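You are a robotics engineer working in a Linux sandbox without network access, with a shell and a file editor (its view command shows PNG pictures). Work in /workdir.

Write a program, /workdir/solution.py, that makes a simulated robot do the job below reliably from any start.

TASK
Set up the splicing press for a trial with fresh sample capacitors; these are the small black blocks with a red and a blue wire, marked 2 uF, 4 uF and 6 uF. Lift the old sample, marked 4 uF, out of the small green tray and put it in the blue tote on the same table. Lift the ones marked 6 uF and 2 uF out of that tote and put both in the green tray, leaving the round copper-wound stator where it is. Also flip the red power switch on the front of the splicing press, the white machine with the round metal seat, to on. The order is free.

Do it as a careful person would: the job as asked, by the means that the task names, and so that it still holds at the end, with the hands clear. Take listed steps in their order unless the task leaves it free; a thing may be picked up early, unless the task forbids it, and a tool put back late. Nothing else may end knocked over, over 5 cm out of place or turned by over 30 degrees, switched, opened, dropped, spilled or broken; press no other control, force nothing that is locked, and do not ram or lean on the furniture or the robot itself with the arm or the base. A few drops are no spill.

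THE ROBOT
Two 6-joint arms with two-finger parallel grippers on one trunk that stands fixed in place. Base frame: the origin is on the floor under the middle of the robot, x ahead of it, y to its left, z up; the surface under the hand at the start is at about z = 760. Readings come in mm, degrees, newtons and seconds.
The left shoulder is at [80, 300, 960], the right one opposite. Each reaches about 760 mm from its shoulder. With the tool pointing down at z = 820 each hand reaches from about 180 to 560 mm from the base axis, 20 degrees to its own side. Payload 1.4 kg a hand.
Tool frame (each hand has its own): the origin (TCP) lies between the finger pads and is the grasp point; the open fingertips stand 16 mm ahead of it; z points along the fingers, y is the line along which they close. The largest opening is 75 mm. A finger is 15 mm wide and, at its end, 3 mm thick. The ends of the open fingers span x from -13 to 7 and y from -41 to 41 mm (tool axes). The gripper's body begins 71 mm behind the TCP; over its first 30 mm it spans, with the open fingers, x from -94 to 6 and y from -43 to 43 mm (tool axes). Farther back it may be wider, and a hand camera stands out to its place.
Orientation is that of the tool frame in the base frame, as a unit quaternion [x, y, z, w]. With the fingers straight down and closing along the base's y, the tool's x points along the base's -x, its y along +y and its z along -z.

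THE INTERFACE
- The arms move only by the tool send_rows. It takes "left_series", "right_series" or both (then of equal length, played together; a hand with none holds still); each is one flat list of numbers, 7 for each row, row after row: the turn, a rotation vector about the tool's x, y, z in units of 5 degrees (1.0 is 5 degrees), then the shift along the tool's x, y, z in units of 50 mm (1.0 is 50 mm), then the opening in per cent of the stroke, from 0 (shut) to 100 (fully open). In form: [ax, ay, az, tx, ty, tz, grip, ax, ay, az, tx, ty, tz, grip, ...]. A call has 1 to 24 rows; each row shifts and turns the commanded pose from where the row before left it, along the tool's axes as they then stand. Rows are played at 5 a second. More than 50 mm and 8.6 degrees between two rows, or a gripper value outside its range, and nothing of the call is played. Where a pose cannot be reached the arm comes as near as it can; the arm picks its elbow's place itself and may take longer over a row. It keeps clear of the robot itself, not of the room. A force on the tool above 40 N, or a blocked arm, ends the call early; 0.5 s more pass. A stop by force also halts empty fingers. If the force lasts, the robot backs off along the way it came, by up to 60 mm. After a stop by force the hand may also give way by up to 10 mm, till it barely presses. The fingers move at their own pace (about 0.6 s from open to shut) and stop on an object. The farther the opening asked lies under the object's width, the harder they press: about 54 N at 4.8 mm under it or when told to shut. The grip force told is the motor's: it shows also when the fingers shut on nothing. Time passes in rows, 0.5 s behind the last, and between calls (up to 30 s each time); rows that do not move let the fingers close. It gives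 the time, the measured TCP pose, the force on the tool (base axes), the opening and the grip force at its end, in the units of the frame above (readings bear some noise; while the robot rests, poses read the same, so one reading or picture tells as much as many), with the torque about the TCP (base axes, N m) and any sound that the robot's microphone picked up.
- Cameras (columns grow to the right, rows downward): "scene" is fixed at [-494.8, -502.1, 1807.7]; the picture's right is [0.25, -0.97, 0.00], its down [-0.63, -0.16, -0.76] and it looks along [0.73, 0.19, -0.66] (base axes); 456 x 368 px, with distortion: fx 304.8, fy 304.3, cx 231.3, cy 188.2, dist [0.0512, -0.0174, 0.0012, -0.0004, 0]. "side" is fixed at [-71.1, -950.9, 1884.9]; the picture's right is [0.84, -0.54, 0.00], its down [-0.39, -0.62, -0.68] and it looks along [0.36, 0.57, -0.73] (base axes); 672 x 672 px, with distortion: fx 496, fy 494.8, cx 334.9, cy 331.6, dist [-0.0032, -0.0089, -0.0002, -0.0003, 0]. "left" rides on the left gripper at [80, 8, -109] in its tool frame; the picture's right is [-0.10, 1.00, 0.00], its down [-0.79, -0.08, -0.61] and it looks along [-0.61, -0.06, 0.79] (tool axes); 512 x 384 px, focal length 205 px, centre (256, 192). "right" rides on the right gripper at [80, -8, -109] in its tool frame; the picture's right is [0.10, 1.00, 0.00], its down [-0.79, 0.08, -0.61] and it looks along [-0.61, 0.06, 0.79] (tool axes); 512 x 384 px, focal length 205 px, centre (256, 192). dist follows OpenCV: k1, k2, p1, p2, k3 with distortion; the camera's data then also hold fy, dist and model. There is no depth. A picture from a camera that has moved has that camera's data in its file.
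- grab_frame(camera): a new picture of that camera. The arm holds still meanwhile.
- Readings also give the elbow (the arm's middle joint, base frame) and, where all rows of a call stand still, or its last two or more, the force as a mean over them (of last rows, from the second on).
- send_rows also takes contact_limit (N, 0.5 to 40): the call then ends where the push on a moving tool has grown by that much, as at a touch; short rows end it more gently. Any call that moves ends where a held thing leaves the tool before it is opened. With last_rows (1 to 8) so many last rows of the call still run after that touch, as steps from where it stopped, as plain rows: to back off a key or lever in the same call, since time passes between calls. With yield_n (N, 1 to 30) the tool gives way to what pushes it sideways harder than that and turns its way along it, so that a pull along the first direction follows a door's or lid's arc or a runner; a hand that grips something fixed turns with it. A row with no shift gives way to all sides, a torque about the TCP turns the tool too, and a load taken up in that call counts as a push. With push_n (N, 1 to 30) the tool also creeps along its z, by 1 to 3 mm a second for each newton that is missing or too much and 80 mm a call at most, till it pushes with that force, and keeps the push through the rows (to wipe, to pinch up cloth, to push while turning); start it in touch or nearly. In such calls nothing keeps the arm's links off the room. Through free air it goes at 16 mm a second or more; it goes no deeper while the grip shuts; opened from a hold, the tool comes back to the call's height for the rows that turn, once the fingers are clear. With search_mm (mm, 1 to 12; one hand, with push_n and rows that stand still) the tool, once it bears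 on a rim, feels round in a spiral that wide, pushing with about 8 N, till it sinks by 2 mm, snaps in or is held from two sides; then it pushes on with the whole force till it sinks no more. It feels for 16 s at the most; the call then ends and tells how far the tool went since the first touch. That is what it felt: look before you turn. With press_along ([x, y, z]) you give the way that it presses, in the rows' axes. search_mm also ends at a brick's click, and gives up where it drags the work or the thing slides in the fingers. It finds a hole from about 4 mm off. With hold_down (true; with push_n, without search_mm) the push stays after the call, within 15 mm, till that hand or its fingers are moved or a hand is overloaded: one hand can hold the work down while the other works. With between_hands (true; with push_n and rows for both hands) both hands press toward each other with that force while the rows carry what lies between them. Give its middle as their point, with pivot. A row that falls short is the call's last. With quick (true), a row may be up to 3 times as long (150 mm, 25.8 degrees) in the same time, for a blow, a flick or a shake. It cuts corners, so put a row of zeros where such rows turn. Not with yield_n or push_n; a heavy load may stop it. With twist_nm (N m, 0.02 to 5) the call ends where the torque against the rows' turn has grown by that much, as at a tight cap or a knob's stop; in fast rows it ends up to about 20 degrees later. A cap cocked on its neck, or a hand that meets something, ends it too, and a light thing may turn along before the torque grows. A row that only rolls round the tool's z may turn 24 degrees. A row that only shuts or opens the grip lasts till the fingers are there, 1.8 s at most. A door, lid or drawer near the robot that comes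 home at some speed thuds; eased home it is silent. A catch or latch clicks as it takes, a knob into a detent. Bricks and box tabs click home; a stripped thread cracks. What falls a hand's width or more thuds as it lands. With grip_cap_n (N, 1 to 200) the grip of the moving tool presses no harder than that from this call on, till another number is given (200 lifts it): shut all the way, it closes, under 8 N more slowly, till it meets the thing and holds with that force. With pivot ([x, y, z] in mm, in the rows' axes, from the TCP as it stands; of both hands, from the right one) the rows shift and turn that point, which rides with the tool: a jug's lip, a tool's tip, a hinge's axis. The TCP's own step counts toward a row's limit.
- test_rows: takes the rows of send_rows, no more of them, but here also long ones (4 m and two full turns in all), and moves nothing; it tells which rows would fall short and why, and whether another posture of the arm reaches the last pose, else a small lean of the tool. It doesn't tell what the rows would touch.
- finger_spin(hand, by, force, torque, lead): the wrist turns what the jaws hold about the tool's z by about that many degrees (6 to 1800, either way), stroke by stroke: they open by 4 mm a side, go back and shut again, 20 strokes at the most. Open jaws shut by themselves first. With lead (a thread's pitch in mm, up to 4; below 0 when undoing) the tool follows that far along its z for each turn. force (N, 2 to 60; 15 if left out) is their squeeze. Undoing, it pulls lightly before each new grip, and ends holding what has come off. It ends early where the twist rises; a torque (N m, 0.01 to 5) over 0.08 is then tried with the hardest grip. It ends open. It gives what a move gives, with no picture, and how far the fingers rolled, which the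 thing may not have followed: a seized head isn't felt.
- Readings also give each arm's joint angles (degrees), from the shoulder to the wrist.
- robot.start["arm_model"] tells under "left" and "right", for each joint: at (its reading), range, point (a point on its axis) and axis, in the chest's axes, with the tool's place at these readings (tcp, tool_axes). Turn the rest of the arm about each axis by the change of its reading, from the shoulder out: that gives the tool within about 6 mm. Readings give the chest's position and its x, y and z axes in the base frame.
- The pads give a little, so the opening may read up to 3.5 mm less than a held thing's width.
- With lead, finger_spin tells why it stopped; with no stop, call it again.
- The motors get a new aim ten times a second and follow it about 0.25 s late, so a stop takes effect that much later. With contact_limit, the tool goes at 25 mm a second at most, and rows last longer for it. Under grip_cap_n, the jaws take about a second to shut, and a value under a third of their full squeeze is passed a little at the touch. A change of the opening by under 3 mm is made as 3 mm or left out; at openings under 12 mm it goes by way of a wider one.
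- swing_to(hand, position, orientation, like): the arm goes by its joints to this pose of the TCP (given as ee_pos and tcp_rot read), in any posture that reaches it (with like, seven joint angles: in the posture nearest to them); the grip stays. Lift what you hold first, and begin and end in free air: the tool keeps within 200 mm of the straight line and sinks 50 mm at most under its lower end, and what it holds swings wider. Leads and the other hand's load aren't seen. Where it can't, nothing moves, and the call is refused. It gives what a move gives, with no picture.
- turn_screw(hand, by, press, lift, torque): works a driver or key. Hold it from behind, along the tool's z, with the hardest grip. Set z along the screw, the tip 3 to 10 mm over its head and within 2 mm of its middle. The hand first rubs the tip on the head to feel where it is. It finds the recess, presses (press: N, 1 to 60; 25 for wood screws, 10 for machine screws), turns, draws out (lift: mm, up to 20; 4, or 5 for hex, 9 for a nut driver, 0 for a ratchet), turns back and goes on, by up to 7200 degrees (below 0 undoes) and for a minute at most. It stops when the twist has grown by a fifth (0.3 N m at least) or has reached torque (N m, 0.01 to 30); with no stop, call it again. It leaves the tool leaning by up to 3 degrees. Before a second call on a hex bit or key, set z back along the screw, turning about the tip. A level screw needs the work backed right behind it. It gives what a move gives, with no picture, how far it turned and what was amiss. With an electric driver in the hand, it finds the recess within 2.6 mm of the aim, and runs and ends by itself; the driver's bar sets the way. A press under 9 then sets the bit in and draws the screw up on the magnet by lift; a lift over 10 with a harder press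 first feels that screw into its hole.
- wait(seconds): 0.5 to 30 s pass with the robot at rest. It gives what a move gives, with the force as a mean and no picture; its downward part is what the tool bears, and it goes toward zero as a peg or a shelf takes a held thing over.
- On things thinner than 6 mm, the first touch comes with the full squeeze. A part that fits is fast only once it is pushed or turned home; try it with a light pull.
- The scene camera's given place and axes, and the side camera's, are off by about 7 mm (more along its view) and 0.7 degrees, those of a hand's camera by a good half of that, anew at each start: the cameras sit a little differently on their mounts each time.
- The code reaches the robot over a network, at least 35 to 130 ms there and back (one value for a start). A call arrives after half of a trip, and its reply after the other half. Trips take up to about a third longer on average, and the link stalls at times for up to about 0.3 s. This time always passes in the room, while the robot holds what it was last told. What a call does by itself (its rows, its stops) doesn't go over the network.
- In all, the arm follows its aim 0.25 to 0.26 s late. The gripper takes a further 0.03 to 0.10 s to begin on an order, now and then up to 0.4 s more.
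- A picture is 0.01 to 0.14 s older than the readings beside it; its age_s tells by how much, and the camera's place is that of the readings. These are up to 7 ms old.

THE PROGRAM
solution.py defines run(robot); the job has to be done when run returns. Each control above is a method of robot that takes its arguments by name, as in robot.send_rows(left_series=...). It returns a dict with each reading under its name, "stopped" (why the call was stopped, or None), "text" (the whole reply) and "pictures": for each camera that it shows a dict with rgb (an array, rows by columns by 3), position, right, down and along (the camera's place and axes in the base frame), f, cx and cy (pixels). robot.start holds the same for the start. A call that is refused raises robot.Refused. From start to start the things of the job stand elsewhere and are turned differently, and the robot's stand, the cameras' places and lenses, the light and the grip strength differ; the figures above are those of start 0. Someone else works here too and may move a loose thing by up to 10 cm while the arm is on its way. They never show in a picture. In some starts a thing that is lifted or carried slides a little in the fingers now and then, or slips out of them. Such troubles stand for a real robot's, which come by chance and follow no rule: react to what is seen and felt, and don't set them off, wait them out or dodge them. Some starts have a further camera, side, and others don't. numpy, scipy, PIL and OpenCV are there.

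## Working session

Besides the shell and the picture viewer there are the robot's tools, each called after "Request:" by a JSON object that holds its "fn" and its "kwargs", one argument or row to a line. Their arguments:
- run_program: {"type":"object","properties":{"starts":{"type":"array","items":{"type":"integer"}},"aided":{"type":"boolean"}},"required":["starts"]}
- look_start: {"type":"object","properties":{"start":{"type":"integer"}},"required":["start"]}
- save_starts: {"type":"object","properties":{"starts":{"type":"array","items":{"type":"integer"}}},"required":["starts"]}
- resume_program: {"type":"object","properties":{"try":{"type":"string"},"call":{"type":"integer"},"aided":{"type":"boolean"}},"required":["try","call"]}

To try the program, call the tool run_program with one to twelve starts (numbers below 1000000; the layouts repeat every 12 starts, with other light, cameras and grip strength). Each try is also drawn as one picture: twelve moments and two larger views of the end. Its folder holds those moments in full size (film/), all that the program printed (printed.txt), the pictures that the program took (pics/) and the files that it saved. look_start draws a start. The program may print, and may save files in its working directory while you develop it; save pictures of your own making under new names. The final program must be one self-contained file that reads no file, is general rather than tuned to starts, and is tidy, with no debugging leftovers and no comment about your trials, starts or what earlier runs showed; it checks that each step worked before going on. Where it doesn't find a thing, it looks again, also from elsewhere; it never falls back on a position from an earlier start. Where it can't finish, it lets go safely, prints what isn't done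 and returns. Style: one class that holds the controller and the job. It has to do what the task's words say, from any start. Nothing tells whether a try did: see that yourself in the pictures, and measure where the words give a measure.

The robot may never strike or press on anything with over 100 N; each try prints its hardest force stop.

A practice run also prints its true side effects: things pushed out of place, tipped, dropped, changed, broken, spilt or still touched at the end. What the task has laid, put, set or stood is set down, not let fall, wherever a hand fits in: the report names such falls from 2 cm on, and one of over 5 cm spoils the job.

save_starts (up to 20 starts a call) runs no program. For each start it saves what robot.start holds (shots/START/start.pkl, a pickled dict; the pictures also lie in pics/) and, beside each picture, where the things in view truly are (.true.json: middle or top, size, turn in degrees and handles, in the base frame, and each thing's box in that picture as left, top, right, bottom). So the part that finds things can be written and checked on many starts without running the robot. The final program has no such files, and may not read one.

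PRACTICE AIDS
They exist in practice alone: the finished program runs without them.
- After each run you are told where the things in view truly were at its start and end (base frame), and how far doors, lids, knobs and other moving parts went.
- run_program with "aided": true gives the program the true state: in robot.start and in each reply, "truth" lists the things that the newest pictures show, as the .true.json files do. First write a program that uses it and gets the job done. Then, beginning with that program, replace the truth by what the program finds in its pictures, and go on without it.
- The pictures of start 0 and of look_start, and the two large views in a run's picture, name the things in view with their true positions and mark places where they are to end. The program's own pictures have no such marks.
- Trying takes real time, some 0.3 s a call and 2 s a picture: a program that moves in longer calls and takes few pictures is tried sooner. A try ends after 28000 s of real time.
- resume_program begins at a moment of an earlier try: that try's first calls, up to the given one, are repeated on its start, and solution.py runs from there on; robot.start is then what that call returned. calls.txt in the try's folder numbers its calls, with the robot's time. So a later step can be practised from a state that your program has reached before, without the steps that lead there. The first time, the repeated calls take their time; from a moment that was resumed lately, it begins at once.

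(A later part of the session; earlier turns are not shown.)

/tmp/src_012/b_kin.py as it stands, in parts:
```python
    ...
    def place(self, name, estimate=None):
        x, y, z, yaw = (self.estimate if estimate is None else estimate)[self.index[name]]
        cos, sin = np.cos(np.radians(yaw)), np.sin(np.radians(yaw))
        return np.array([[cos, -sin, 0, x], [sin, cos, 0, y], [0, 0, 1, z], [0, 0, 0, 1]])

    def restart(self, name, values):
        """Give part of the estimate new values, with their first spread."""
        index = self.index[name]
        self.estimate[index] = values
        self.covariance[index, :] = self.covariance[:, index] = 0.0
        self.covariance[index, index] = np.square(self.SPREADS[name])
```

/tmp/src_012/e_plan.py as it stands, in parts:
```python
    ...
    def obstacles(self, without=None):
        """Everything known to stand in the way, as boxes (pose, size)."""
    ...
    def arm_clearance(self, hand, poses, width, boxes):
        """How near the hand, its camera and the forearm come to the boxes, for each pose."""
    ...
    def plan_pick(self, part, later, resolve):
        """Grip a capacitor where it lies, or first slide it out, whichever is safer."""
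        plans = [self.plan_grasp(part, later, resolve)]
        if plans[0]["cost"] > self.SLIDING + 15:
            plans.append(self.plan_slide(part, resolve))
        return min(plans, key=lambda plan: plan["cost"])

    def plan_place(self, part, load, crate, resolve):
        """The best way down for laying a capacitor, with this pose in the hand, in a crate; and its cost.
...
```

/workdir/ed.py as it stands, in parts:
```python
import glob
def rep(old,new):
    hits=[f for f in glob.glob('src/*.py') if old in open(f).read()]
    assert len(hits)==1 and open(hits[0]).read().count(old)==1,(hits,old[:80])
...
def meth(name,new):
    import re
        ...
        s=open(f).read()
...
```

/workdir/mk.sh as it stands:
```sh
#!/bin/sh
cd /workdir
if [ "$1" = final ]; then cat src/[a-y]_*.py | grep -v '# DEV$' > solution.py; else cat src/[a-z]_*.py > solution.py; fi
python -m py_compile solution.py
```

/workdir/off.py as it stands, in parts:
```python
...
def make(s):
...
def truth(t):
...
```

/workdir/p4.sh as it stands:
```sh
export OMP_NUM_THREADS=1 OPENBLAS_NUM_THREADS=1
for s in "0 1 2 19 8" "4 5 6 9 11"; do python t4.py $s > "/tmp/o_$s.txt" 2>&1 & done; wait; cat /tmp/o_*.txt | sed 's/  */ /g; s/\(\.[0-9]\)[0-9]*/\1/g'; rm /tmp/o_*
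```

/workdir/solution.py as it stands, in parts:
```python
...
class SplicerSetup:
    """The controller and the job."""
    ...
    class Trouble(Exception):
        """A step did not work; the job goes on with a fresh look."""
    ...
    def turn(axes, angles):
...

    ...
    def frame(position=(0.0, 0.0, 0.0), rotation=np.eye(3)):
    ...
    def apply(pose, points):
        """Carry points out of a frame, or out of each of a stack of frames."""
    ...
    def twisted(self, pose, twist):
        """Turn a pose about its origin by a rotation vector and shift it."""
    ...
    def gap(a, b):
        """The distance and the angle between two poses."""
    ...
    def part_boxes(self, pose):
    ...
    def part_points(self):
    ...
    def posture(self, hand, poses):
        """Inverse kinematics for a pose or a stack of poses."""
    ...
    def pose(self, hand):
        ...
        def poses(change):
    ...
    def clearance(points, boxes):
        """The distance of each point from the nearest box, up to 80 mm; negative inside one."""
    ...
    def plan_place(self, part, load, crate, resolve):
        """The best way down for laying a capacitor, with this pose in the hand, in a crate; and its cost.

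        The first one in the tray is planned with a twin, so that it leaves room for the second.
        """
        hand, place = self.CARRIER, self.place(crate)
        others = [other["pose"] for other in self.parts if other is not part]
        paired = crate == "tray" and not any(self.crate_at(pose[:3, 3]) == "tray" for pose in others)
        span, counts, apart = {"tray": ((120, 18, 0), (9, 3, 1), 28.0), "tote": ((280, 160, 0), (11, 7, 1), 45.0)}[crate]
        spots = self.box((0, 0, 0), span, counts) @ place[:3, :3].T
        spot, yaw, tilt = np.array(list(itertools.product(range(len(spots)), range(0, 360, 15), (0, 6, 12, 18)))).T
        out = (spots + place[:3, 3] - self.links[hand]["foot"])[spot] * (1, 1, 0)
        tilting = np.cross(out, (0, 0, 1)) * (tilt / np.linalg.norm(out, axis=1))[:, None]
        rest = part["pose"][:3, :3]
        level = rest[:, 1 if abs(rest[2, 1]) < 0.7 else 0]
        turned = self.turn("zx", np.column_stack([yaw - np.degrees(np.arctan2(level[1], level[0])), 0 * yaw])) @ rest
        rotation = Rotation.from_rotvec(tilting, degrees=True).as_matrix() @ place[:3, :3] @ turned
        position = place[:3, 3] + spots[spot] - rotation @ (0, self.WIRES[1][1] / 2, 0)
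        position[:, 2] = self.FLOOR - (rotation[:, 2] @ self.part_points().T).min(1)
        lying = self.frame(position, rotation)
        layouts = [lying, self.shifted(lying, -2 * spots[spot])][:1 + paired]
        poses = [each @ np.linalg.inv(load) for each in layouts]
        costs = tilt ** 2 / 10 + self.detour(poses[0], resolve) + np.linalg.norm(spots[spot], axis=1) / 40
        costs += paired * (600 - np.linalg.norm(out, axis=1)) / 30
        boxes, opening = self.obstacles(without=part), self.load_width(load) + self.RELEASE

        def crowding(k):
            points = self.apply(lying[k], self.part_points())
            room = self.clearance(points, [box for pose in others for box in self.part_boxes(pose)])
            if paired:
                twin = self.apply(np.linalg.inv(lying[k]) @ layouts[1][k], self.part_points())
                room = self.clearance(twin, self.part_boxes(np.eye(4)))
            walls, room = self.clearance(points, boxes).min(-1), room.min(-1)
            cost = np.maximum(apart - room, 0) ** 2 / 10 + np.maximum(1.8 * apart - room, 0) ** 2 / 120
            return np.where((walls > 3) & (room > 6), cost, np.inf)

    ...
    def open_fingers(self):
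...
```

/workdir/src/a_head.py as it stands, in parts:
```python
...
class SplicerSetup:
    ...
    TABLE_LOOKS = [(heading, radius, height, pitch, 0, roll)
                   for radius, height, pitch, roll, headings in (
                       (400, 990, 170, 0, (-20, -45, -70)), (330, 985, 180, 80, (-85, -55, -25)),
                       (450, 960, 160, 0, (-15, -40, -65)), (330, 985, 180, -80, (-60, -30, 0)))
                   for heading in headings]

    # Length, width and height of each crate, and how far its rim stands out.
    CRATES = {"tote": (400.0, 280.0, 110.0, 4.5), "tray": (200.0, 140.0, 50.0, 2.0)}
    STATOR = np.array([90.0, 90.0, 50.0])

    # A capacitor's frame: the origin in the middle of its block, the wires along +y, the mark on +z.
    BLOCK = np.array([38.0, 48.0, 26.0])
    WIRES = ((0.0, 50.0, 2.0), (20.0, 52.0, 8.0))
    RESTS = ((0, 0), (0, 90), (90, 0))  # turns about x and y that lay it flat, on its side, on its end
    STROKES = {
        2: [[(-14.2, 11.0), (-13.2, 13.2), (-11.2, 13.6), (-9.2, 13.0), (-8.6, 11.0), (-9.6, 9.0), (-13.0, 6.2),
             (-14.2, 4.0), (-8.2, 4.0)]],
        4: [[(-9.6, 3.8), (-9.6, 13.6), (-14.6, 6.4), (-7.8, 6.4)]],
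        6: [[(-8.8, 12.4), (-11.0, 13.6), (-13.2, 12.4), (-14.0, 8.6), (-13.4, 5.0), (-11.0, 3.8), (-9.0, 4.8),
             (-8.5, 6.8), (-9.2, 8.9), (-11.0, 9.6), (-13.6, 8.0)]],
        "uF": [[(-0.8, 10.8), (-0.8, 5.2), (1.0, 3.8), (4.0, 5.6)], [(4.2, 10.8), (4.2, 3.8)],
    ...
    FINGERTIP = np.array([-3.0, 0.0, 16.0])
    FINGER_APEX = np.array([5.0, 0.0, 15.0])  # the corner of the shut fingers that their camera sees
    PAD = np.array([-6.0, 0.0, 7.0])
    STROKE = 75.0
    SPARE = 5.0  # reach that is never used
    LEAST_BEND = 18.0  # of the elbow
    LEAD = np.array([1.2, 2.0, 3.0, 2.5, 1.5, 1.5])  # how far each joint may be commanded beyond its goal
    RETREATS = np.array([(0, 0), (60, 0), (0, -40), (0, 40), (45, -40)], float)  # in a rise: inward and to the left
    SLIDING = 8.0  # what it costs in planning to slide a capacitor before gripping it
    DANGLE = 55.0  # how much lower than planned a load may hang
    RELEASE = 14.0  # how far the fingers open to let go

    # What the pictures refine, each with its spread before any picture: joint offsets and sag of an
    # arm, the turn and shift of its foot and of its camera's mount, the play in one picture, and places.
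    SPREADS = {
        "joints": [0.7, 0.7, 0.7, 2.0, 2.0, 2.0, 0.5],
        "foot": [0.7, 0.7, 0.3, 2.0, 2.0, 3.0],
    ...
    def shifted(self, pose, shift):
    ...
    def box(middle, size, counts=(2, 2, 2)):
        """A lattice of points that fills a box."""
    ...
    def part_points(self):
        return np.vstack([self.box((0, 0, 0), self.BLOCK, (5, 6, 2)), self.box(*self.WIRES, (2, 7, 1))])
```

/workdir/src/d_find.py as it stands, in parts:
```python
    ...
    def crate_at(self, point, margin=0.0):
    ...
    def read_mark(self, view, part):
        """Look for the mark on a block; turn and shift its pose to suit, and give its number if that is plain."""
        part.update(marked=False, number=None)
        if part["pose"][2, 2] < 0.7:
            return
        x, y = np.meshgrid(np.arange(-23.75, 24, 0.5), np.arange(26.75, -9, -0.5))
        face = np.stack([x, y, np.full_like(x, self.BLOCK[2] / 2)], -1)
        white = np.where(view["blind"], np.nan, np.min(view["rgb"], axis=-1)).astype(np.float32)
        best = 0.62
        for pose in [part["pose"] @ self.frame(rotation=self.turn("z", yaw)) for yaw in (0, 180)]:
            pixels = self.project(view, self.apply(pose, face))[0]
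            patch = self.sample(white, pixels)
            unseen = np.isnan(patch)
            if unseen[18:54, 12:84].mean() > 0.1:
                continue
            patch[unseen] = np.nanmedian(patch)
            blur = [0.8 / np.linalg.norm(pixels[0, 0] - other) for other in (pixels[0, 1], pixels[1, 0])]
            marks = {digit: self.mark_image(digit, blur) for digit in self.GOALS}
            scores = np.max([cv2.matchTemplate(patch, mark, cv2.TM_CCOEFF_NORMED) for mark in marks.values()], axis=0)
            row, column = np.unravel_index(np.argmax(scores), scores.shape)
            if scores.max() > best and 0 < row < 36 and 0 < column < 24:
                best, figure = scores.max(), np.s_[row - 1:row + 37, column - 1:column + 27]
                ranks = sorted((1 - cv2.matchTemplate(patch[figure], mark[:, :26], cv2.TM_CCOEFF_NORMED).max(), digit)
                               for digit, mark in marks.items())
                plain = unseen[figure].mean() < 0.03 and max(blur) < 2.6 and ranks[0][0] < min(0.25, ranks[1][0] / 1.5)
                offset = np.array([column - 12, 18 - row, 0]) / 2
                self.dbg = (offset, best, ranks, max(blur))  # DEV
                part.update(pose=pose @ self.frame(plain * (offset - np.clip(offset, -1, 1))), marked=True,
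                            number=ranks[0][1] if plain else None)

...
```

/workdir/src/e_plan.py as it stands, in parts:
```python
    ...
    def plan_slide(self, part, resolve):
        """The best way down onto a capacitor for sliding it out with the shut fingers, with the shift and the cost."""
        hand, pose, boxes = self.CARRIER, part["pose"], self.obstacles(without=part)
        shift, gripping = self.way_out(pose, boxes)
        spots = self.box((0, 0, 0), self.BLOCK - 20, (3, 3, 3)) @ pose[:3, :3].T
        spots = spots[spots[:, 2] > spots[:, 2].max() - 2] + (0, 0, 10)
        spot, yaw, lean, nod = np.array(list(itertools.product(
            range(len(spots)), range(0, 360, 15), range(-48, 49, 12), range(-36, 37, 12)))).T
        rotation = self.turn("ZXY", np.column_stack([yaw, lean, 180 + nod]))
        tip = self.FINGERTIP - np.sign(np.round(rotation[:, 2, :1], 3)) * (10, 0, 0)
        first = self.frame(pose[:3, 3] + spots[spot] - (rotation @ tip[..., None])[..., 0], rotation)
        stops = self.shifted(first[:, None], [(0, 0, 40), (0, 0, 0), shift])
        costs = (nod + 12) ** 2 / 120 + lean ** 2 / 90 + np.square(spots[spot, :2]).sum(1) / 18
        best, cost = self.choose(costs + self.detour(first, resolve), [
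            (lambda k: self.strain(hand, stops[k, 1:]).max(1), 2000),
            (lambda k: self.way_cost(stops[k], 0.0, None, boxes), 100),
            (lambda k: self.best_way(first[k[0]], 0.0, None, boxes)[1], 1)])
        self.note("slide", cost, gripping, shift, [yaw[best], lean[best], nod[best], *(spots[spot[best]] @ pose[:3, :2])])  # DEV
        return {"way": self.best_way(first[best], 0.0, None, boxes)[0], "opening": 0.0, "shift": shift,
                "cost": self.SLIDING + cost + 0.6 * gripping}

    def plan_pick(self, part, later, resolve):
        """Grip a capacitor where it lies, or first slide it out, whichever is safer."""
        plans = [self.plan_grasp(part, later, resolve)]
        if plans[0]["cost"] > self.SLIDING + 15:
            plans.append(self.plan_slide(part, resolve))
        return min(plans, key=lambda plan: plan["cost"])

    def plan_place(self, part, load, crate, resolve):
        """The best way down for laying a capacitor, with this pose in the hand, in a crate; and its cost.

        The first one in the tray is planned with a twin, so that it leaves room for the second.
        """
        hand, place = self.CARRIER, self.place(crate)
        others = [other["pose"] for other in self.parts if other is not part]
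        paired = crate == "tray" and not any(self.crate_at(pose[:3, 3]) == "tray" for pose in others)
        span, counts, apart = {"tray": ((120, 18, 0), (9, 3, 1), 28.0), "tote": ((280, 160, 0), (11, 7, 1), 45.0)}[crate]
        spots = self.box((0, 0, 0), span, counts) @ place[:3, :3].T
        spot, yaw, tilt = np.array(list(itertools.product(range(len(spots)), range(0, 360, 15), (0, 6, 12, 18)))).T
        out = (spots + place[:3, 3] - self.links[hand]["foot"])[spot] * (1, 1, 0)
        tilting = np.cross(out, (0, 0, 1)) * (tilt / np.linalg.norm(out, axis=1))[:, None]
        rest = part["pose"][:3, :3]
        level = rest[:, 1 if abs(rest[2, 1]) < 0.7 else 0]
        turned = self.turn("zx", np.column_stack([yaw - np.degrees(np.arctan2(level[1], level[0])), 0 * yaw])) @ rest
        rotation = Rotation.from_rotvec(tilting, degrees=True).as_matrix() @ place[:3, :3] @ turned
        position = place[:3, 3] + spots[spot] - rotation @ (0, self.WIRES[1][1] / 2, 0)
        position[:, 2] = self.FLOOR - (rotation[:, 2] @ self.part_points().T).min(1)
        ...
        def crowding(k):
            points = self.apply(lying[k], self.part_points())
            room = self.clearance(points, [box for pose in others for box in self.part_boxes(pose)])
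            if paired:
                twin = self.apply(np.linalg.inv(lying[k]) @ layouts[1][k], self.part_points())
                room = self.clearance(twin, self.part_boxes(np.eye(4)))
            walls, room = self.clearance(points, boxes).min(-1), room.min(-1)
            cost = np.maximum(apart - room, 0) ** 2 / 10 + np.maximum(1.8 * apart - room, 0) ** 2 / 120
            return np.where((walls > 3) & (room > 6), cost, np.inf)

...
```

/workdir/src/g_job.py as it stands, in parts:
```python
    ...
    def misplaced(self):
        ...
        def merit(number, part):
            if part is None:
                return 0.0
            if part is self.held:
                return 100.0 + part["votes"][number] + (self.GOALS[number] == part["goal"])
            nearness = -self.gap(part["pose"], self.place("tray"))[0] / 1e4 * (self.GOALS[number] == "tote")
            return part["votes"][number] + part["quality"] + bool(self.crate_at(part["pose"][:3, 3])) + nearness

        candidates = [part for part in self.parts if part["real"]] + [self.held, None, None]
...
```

View /workdir/v/a.png

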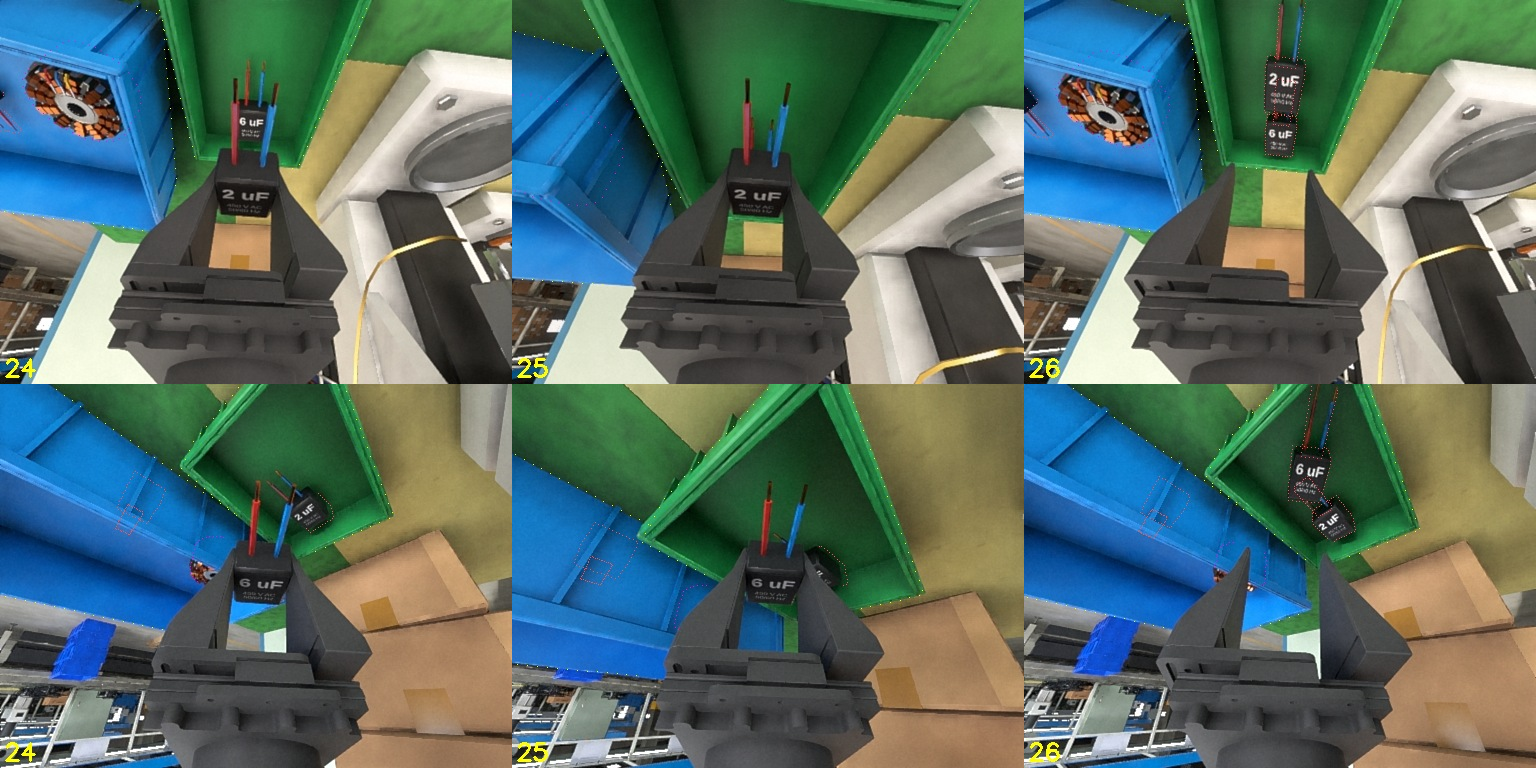

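```bash
cd /workdir && cat > e.py <<'EOF'
from ed import *
rep("self.BLOCK, (5, 6, 2))","self.BLOCK, (5, 6, 3))")
rep("(20.0, 52.0, 8.0))","(20.0, 52.0, 18.0))")
rep("""        span, counts, apart = {"tray": ((120, 18, 0), (9, 3, 1), 28.0), "tote": ((280, 160, 0), (11, 7, 1), 45.0)}[crate]
        spots = self.box((0, 0, 0), span, counts) @ place[:3, :3].T
""","""        span, counts, apart = self.BERTHS[crate]
        spots = self.box((0, 0, 0), (*span, 0), (*counts, 1)) @ place[:3, :3].T
""")
rep("""    STATOR = ""","""    # Where in each a capacitor may be laid: the span and counts of a grid, and the gap wished for to the next one.
    BERTHS = {"tote": ((280, 160), (11, 7), 80.0), "tray": ((120, 18), (9, 3), 36.0)}
    STATOR = """)
rep("np.maximum(apart - room, 0) ** 2 / 10 + np.maximum(1.8 * apart - room, 0) ** 2 / 120","np.maximum(28 - room, 0) ** 2 / 10 + np.maximum(apart - room, 0) ** 3 / 4000")
rep('''"cost": self.SLIDING + cost + 0.6 * gripping}''','''"cost": self.SLIDING + cost + min(gripping, 15 + gripping / 2)}''')
rep("SLIDING = 8.0","SLIDING = 14.0")
rep("self.SLIDING + 15","self.SLIDING + 10")
rep("offset = np.array([column - 12, 18 - row, 0]) / 2","offset = np.array([column - 12, 16 - row, 0]) / 2")
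rep("""                self.dbg = (offset, best, ranks, max(blur))  # DEV
""","")
rep("""            return part["votes"][number] + part["quality"] + bool(self.crate_at(part["pose"][:3, 3])) + nearness
""","""            return part["votes"][number] + part["quality"] + part["wired"] + part["marked"] + nearness + 0.2
""")
EOF
python e.py; sed -i 's/cl\[:60\]/cl[:90]/g' t16.py; cat > t4.py <<'EOF'
from off import *
import sys
S.note=lambda s,*a: print('   ',*[np.array(x) if isinstance(x,(list,float)) else x for x in a],end='')
for s in map(int,sys.argv[1:]):
    c,d,t=make(s); T=truth(t); print(s)
    for n in('tote','tray','press'): c.restart(n,T[n]); c.found.add(n)
    c.stator=T['stator']*(1,1,0)+(0,0,789)
    c.parts=[dict(pose=p,goal=g,real=True) for p,g in zip(T['caps'],('tote','tray','tray'))]
    for p in list(c.parts):
        t0=time.time()
        for _ in range(3):
            pl=c.plan_pick(p,{},0)
            if 'load' in pl: break
            p['pose']=c.shifted(p['pose'],pl['shift']); print(' SLIDE')
        load=pl['load']
        cl=c.arm_clearance('right',pl['way'],pl['opening'],c.obstacles(p)).min()
        c.parts=[q for q in c.parts if q is not p]; c.held=dict(p,load=load)
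        w2=c.plan_place(c.held,load,p['goal'],0)['way']; c.held=None
        print('      clear %.0f %.0f  t %.1f'%(cl,c.arm_clearance('right',w2,52,c.obstacles()).min(),time.time()-t0))
        c.parts.append(dict(p,pose=w2[0]@load))
EOF
sh p4.sh
```

```text
0
 grasp 32.2 0.0 [180. -10. 0. 14. 9. 30.] [0. 0.] slide 0.0 17.8 [-6.5 24.1 0. ] [255. 0. -12. 0. 0.] SLIDE
 grasp 11.4 0.0 [180. 0. -7. 14. 0. 30.] [0. 0.] place 9.8 [-28. 53.3] 270 0 [0. 0.] clear 17 12 t 1.6
 grasp 20.5 4.2 [ 0. -30. 7. 0. -9. 30.] [0. 0.] place 48.5 [-30. 0.] 300 0 [0. 0.] clear 15 12 t 1.5
 grasp 10.0 0.0 [ 0. -20. 0. 0. -9. 30.] [0. 0.] place 15.6 [45. -9.] 300 0 [0. 0.] clear 15 10 t 0.3
1
 grasp 31.4 0.0 [180. 0. 7. 0. 9. 30.] [-55.8 -22.5] slide 1.2 23.3 [-6.5 24.1 0. ] [ 0. 0. -24. 0. 0.] place 4.2 [-28. 53.3] 270 0 [0. 0.] clear 10 19 t 0.7
 grasp 6.7 16.1 [ 0. -20. 0. 0. 0. 30.] [0. 0.] place 72.2 [30. 9.] 0 12 [0. 0.] clear 16 14 t 0.7
 grasp 7.4 55.6 [ 0. -20. 0. 0. 0. 30.] [0. 0.] place 75.6 [-30. -9.] 0 12 [-9.8 3.5] clear 15 12 t 3.8
2
 grasp 22.1 0.0 [ 0. -10. 0. 0. 0. 30.] [-14.9 3.8] place 8.1 [-28. -0.] 270 0 [0. 0.] clear 12 32 t 0.3
 grasp 5.7 0.0 [ 0. -20. 0. 0. 0. 30.] [0. 0.] place 37.9 [-30. 0.] 90 0 [-23.1 7.1] clear 17 8 t 0.3
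 grasp 7.7 0.0 [ 0. -20. -7. 0. 0. 30.] [-12.8 12.5] place 9.9 [45. 0.] 90 0 [0. 0.] clear 19 11 t 0.1
19
 grasp 40.2 0.0 [ 0. -30. 0. 0. -9. 30.] [-49.5 -34.3] slide 4.8 62.1 [-17.7 17.7 0. ] [270. 12. 0. 0. 0.] place 4.5 [-28. 53.3] 270 0 [0. 0.] clear 8 18 t 0.4
 grasp 20.0 11.1 [ 0. -30. 7. 0. -9. 30.] [0. 0.] place 62.3 [-30. 9.] 75 18 [-49.9 -33.7] clear 14 11 t 1.6
 grasp 14.8 5.1 [ 0. -30. -7. 0. 0. 30.] [0. 0.] place 25.1 [45. 9.] 60 6 [-60. 0.4] clear 32 9 t 0.9
8
 grasp 36.3 0.0 [180. -10. 0. 14. 0. 30.] [-29.1 -35.8] slide 0.0 18.9 [-6.5 24.1 0. ] [270. 0. -12. 0. 0.] SLIDE
 grasp 22.1 0.0 [180. 0. 0. 14. 0. 30.] [-51.1 -31.8] place 8.9 [-28. 53.3] 90 0 [0. 0.] clear 10 21 t 1.1
 grasp 61.0 0.3 [180. -20. -7. 0. 9. 30.] [0. 0.] slide 1.2 8.6 [ 0. 42. 0.] [315. 0. 0. 0. 0.] SLIDE
 grasp 3.5 0.0 [180. -10. -7. 0. 0. 30.] [0. 0.] place 34.2 [-30. 0.] 270 12 [0. 0.] clear 17 12 t 1.7
 grasp 4.5 10.3 [180. 10. -7. 0. 0. 30.] [0. 0.] place 30.3 [45. 9.] 255 0 [-7.8 0.5] clear 15 7 t 0.3
4
 grasp 20.2 0.0 [ 0. -10. 0. 0. -9. 30.] [-5. 1.3] place 8.1 [-28. -0.] 270 0 [0. 0.] clear 16 29 t 0.3
 grasp 7.6 0.0 [ 0. -20. 0. 0. 0. 30.] [0. 0.] place 33.8 [30. -0.] 90 6 [0. 0.] clear 16 10 t 0.3
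 grasp 7.7 0.0 [ 0. -20. -7. 0. 0. 30.] [-11. 14.8] place 7.2 [-45. 9.] 90 6 [-0. 0.] clear 18 15 t 0.1
5
 grasp 20.9 0.0 [ 0. -20. 0. 0. 0. 30.] [-11.7 -38.3] place 10.3 [-28. 26.7] 270 0 [0. 0.] clear 21 20 t 0.3
 grasp 5.8 0.0 [ 0. -20. 0. 0. 0. 30.] [0. 0.] place 34.6 [30. -0.] 90 6 [-52.8 -28.9] clear 17 10 t 0.3
 grasp 6.8 0.0 [ 0. -20. 0. 0. 0. 30.] [0. 0.] place 8.1 [-45. 9.] 90 6 [-12.7 -37.9] clear 15 14 t 0.1
6
 grasp 22.3 0.0 [ 0. -10. 0. 0. -9. 30.] [0. 0.] place 16.8 [-28. 0.] 90 0 [0. 0.] clear 17 21 t 0.3
 grasp 7.8 0.0 [ 0. -20. 0. 0. 0. 30.] [0. 0.] place 33.9 [-30. 0.] 90 12 [0. 0.] clear 16 12 t 0.3
 grasp 7.1 0.0 [ 0. -20. 0. 0. 0. 30.] [0. 0.] place 15.4 [45. 9.] 90 0 [0. 0.] clear 15 9 t 0.1
9
 grasp 21.3 0.0 [ 0. -20. 0. 0. 0. 30.] [-49. -35.] place 18.1 [-28. 0.] 90 0 [0. 0.] clear 14 22 t 0.3
 grasp 10.1 0.0 [ 0. -20. 0. 0. -9. 30.] [0. 0.] place 20.8 [-30. 0.] 90 6 [-49.7 -34. ] clear 15 16 t 0.5
 grasp 7.7 0.0 [ 0. -20. 0. 0. 0. 30.] [0. 0.] place 15.4 [45. 9.] 90 0 [-46.2 -38.6] clear 15 9 t 0.2
11
 grasp 21.9 0.0 [ 0. -20. -7. 0. 0. 30.] [-3.6 0.8] place 12.3 [-28. -0.] 270 6 [-8.6 8.7] clear 15 22 t 0.3
 grasp 6.9 0.0 [ 0. -20. 0. 0. 0. 30.] [0. 0.] place 33.5 [30. -0.] 90 12 [0. 0.] clear 16 13 t 0.2
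 grasp 48.8 0.0 [ 0. -30. -14. -14. 0. 30.] [-22.6 21.7] slide 4.8 42.8 [-15.5 58. 0. ] [330. 0. -36. 0. 0.] place 7.3 [-45. -0.] 90 6 [-19.8 6. ] clear 13 15 t 0.3
```

```bash
cd /workdir && cat > e.py <<'EOF'
from ed import *
rep("""            points = self.apply(lying[k], self.part_points())
            room = self.clearance(points, [box for pose in others for box in self.part_boxes(pose)])
            if paired:
                twin = self.apply(np.linalg.inv(lying[k]) @ layouts[1][k], self.part_points())
                room = self.clearance(twin, self.part_boxes(np.eye(4)))
            walls, room = self.clearance(points, boxes).min(-1), room.min(-1)
""","""            walls = self.clearance(self.apply(lying[k], self.part_points()), boxes).min(-1)
            own, neighbours = resting[k], others
            if paired:
                own, neighbours = np.linalg.inv(self.shifted(own, -2 * spots[spot[k]])) @ own, [np.eye(4)]
            room = self.clearance(self.apply(own, self.part_points()),
                                  [box for pose in neighbours for box in self.part_boxes(pose)]).min(-1)
""")
rep("""        turned = self.turn("zx", np.column_stack([yaw - np.degrees(np.arctan2(level[1], level[0])), 0 * yaw])) @ rest
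        rotation = Rotation.from_rotvec(tilting, degrees=True).as_matrix() @ place[:3, :3] @ turned
        position = place[:3, 3] + spots[spot] - rotation @ (0, self.WIRES[1][1] / 2, 0)
        position[:, 2] = self.FLOOR - (rotation[:, 2] @ self.part_points().T).min(1)
        lying = self.frame(position, rotation)
""","""        turned = self.turn("zx", np.column_stack([yaw - np.degrees(np.arctan2(level[1], level[0])), 0 * yaw])) @ rest

        def on_floor(rotation):
            position = place[:3, 3] + spots[spot] - rotation @ (0, self.WIRES[1][1] / 2, 0)
            position[:, 2] = self.FLOOR - (rotation[:, 2] @ self.part_points().T).min(1)
            return self.frame(position, rotation)

        resting = on_floor(place[:3, :3] @ turned)
        lying = on_floor(Rotation.from_rotvec(tilting, degrees=True).as_matrix() @ resting[:, :3, :3])
""")
rep("""others = [other["pose"] for other in self.parts if other is not part]""","""others = [other["pose"] for other in self.parts if other is not part and other["real"]]""")
rep("SLIDING = 14.0","SLIDING = 19.0")
EOF
python e.py; sh p4.sh | grep -v "^[0-9]" | cut -c1-170 | awk 'NR<=6 || /SLIDE/'
cat > drop_tail.py <<'EOF'

# ---- stress: let the load go at a chance moment, to practise the recovery
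_follow0 = SplicerSetup.follow
def _follow(self, hand, poses, step):
    if not hasattr(self, "rng"):
        self.rng = np.random.default_rng(int(abs(self.robot.start["right_ee_pos"][0] * 1000 + self.robot.start["left_ee_pos"][1] * 77))); self.drops = 0
    if self.held and step == 28 and self.drops < 2 and self.gap(self.pose(hand), poses[-1])[0] > 120 and self.rng.random() < 0.75:
        k = int(self.rng.integers(3, 23)); self.drops += 1
        _follow0(self, hand, poses[:k], step)
        tilt = self.rng.choice([0, 40, -40])
        _follow0(self, hand, [self.twisted(self.shifted(poses[k - 1], (0, 0, 10)), np.r_[self.posture(hand, poses[k - 1])["out"] * tilt * (k < 14 and poses[0][1, 3] < -520 or k > 10 and poses[0][1, 3] > -520) * (tilt > 0), 0, 0, 0])], step)
        print("TEST DROP at", self.pose(hand)[:3, 3])
        self.open_fingers()
        raise self.Trouble("test drop")
    _follow0(self, hand, poses, step)
SplicerSetup.follow = _follow
EOF
./mk.sh; cat drop_tail.py >> solution.py
```

```text
 grasp 32.2 0.0 [180. -10. 0. 14. 9. 30.] [0. 0.] slide 0.0 17.8 [-6.5 24.1 0. ] [255. 0. -12. 0. 0.] place 15.1 [-28. 53.3] 285 0 [0. 0.] clear 16 11 t 1.4
 grasp 20.5 4.2 [ 0. -30. 7. 0. -9. 30.] [0. 0.] place 48.5 [-30. 0.] 300 0 [0. 0.] clear 15 12 t 1.4
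 grasp 10.0 0.0 [ 0. -20. 0. 0. -9. 30.] [0. 0.] place 15.6 [45. -9.] 300 0 [0. 0.] clear 15 10 t 0.3
 grasp 31.4 0.0 [180. 0. 7. 0. 9. 30.] [-55.8 -22.5] slide 1.2 23.3 [-6.5 24.1 0. ] [ 0. 0. -24. 0. 0.] place 4.2 [-28. 53.3] 270 0 [0. 0.] clear 10 19 t 0.6
 grasp 8.7 23.3 [ 0. -20. 0. 0. -9. 30.] [0. 0.] place 86.7 [45. 0.] 45 12 [0. 0.] clear 20 10 t 1.8
 grasp 7.4 22.5 [ 0. -20. 0. 0. 0. 30.] [0. 0.] place 42.5 [-30. 9.] 30 12 [-0.5 0.2] clear 15 9 t 1.9
 grasp 61.0 0.3 [180. -20. -7. 0. 9. 30.] [0. 0.] slide 1.2 8.6 [ 0. 42. 0.] [315. 0. 0. 0. 0.] SLIDE
```

```bash
cd /workdir && rm drop_tail.py && ./mk.sh && grep -c "TEST DROP" solution.py
```

```text
0
```

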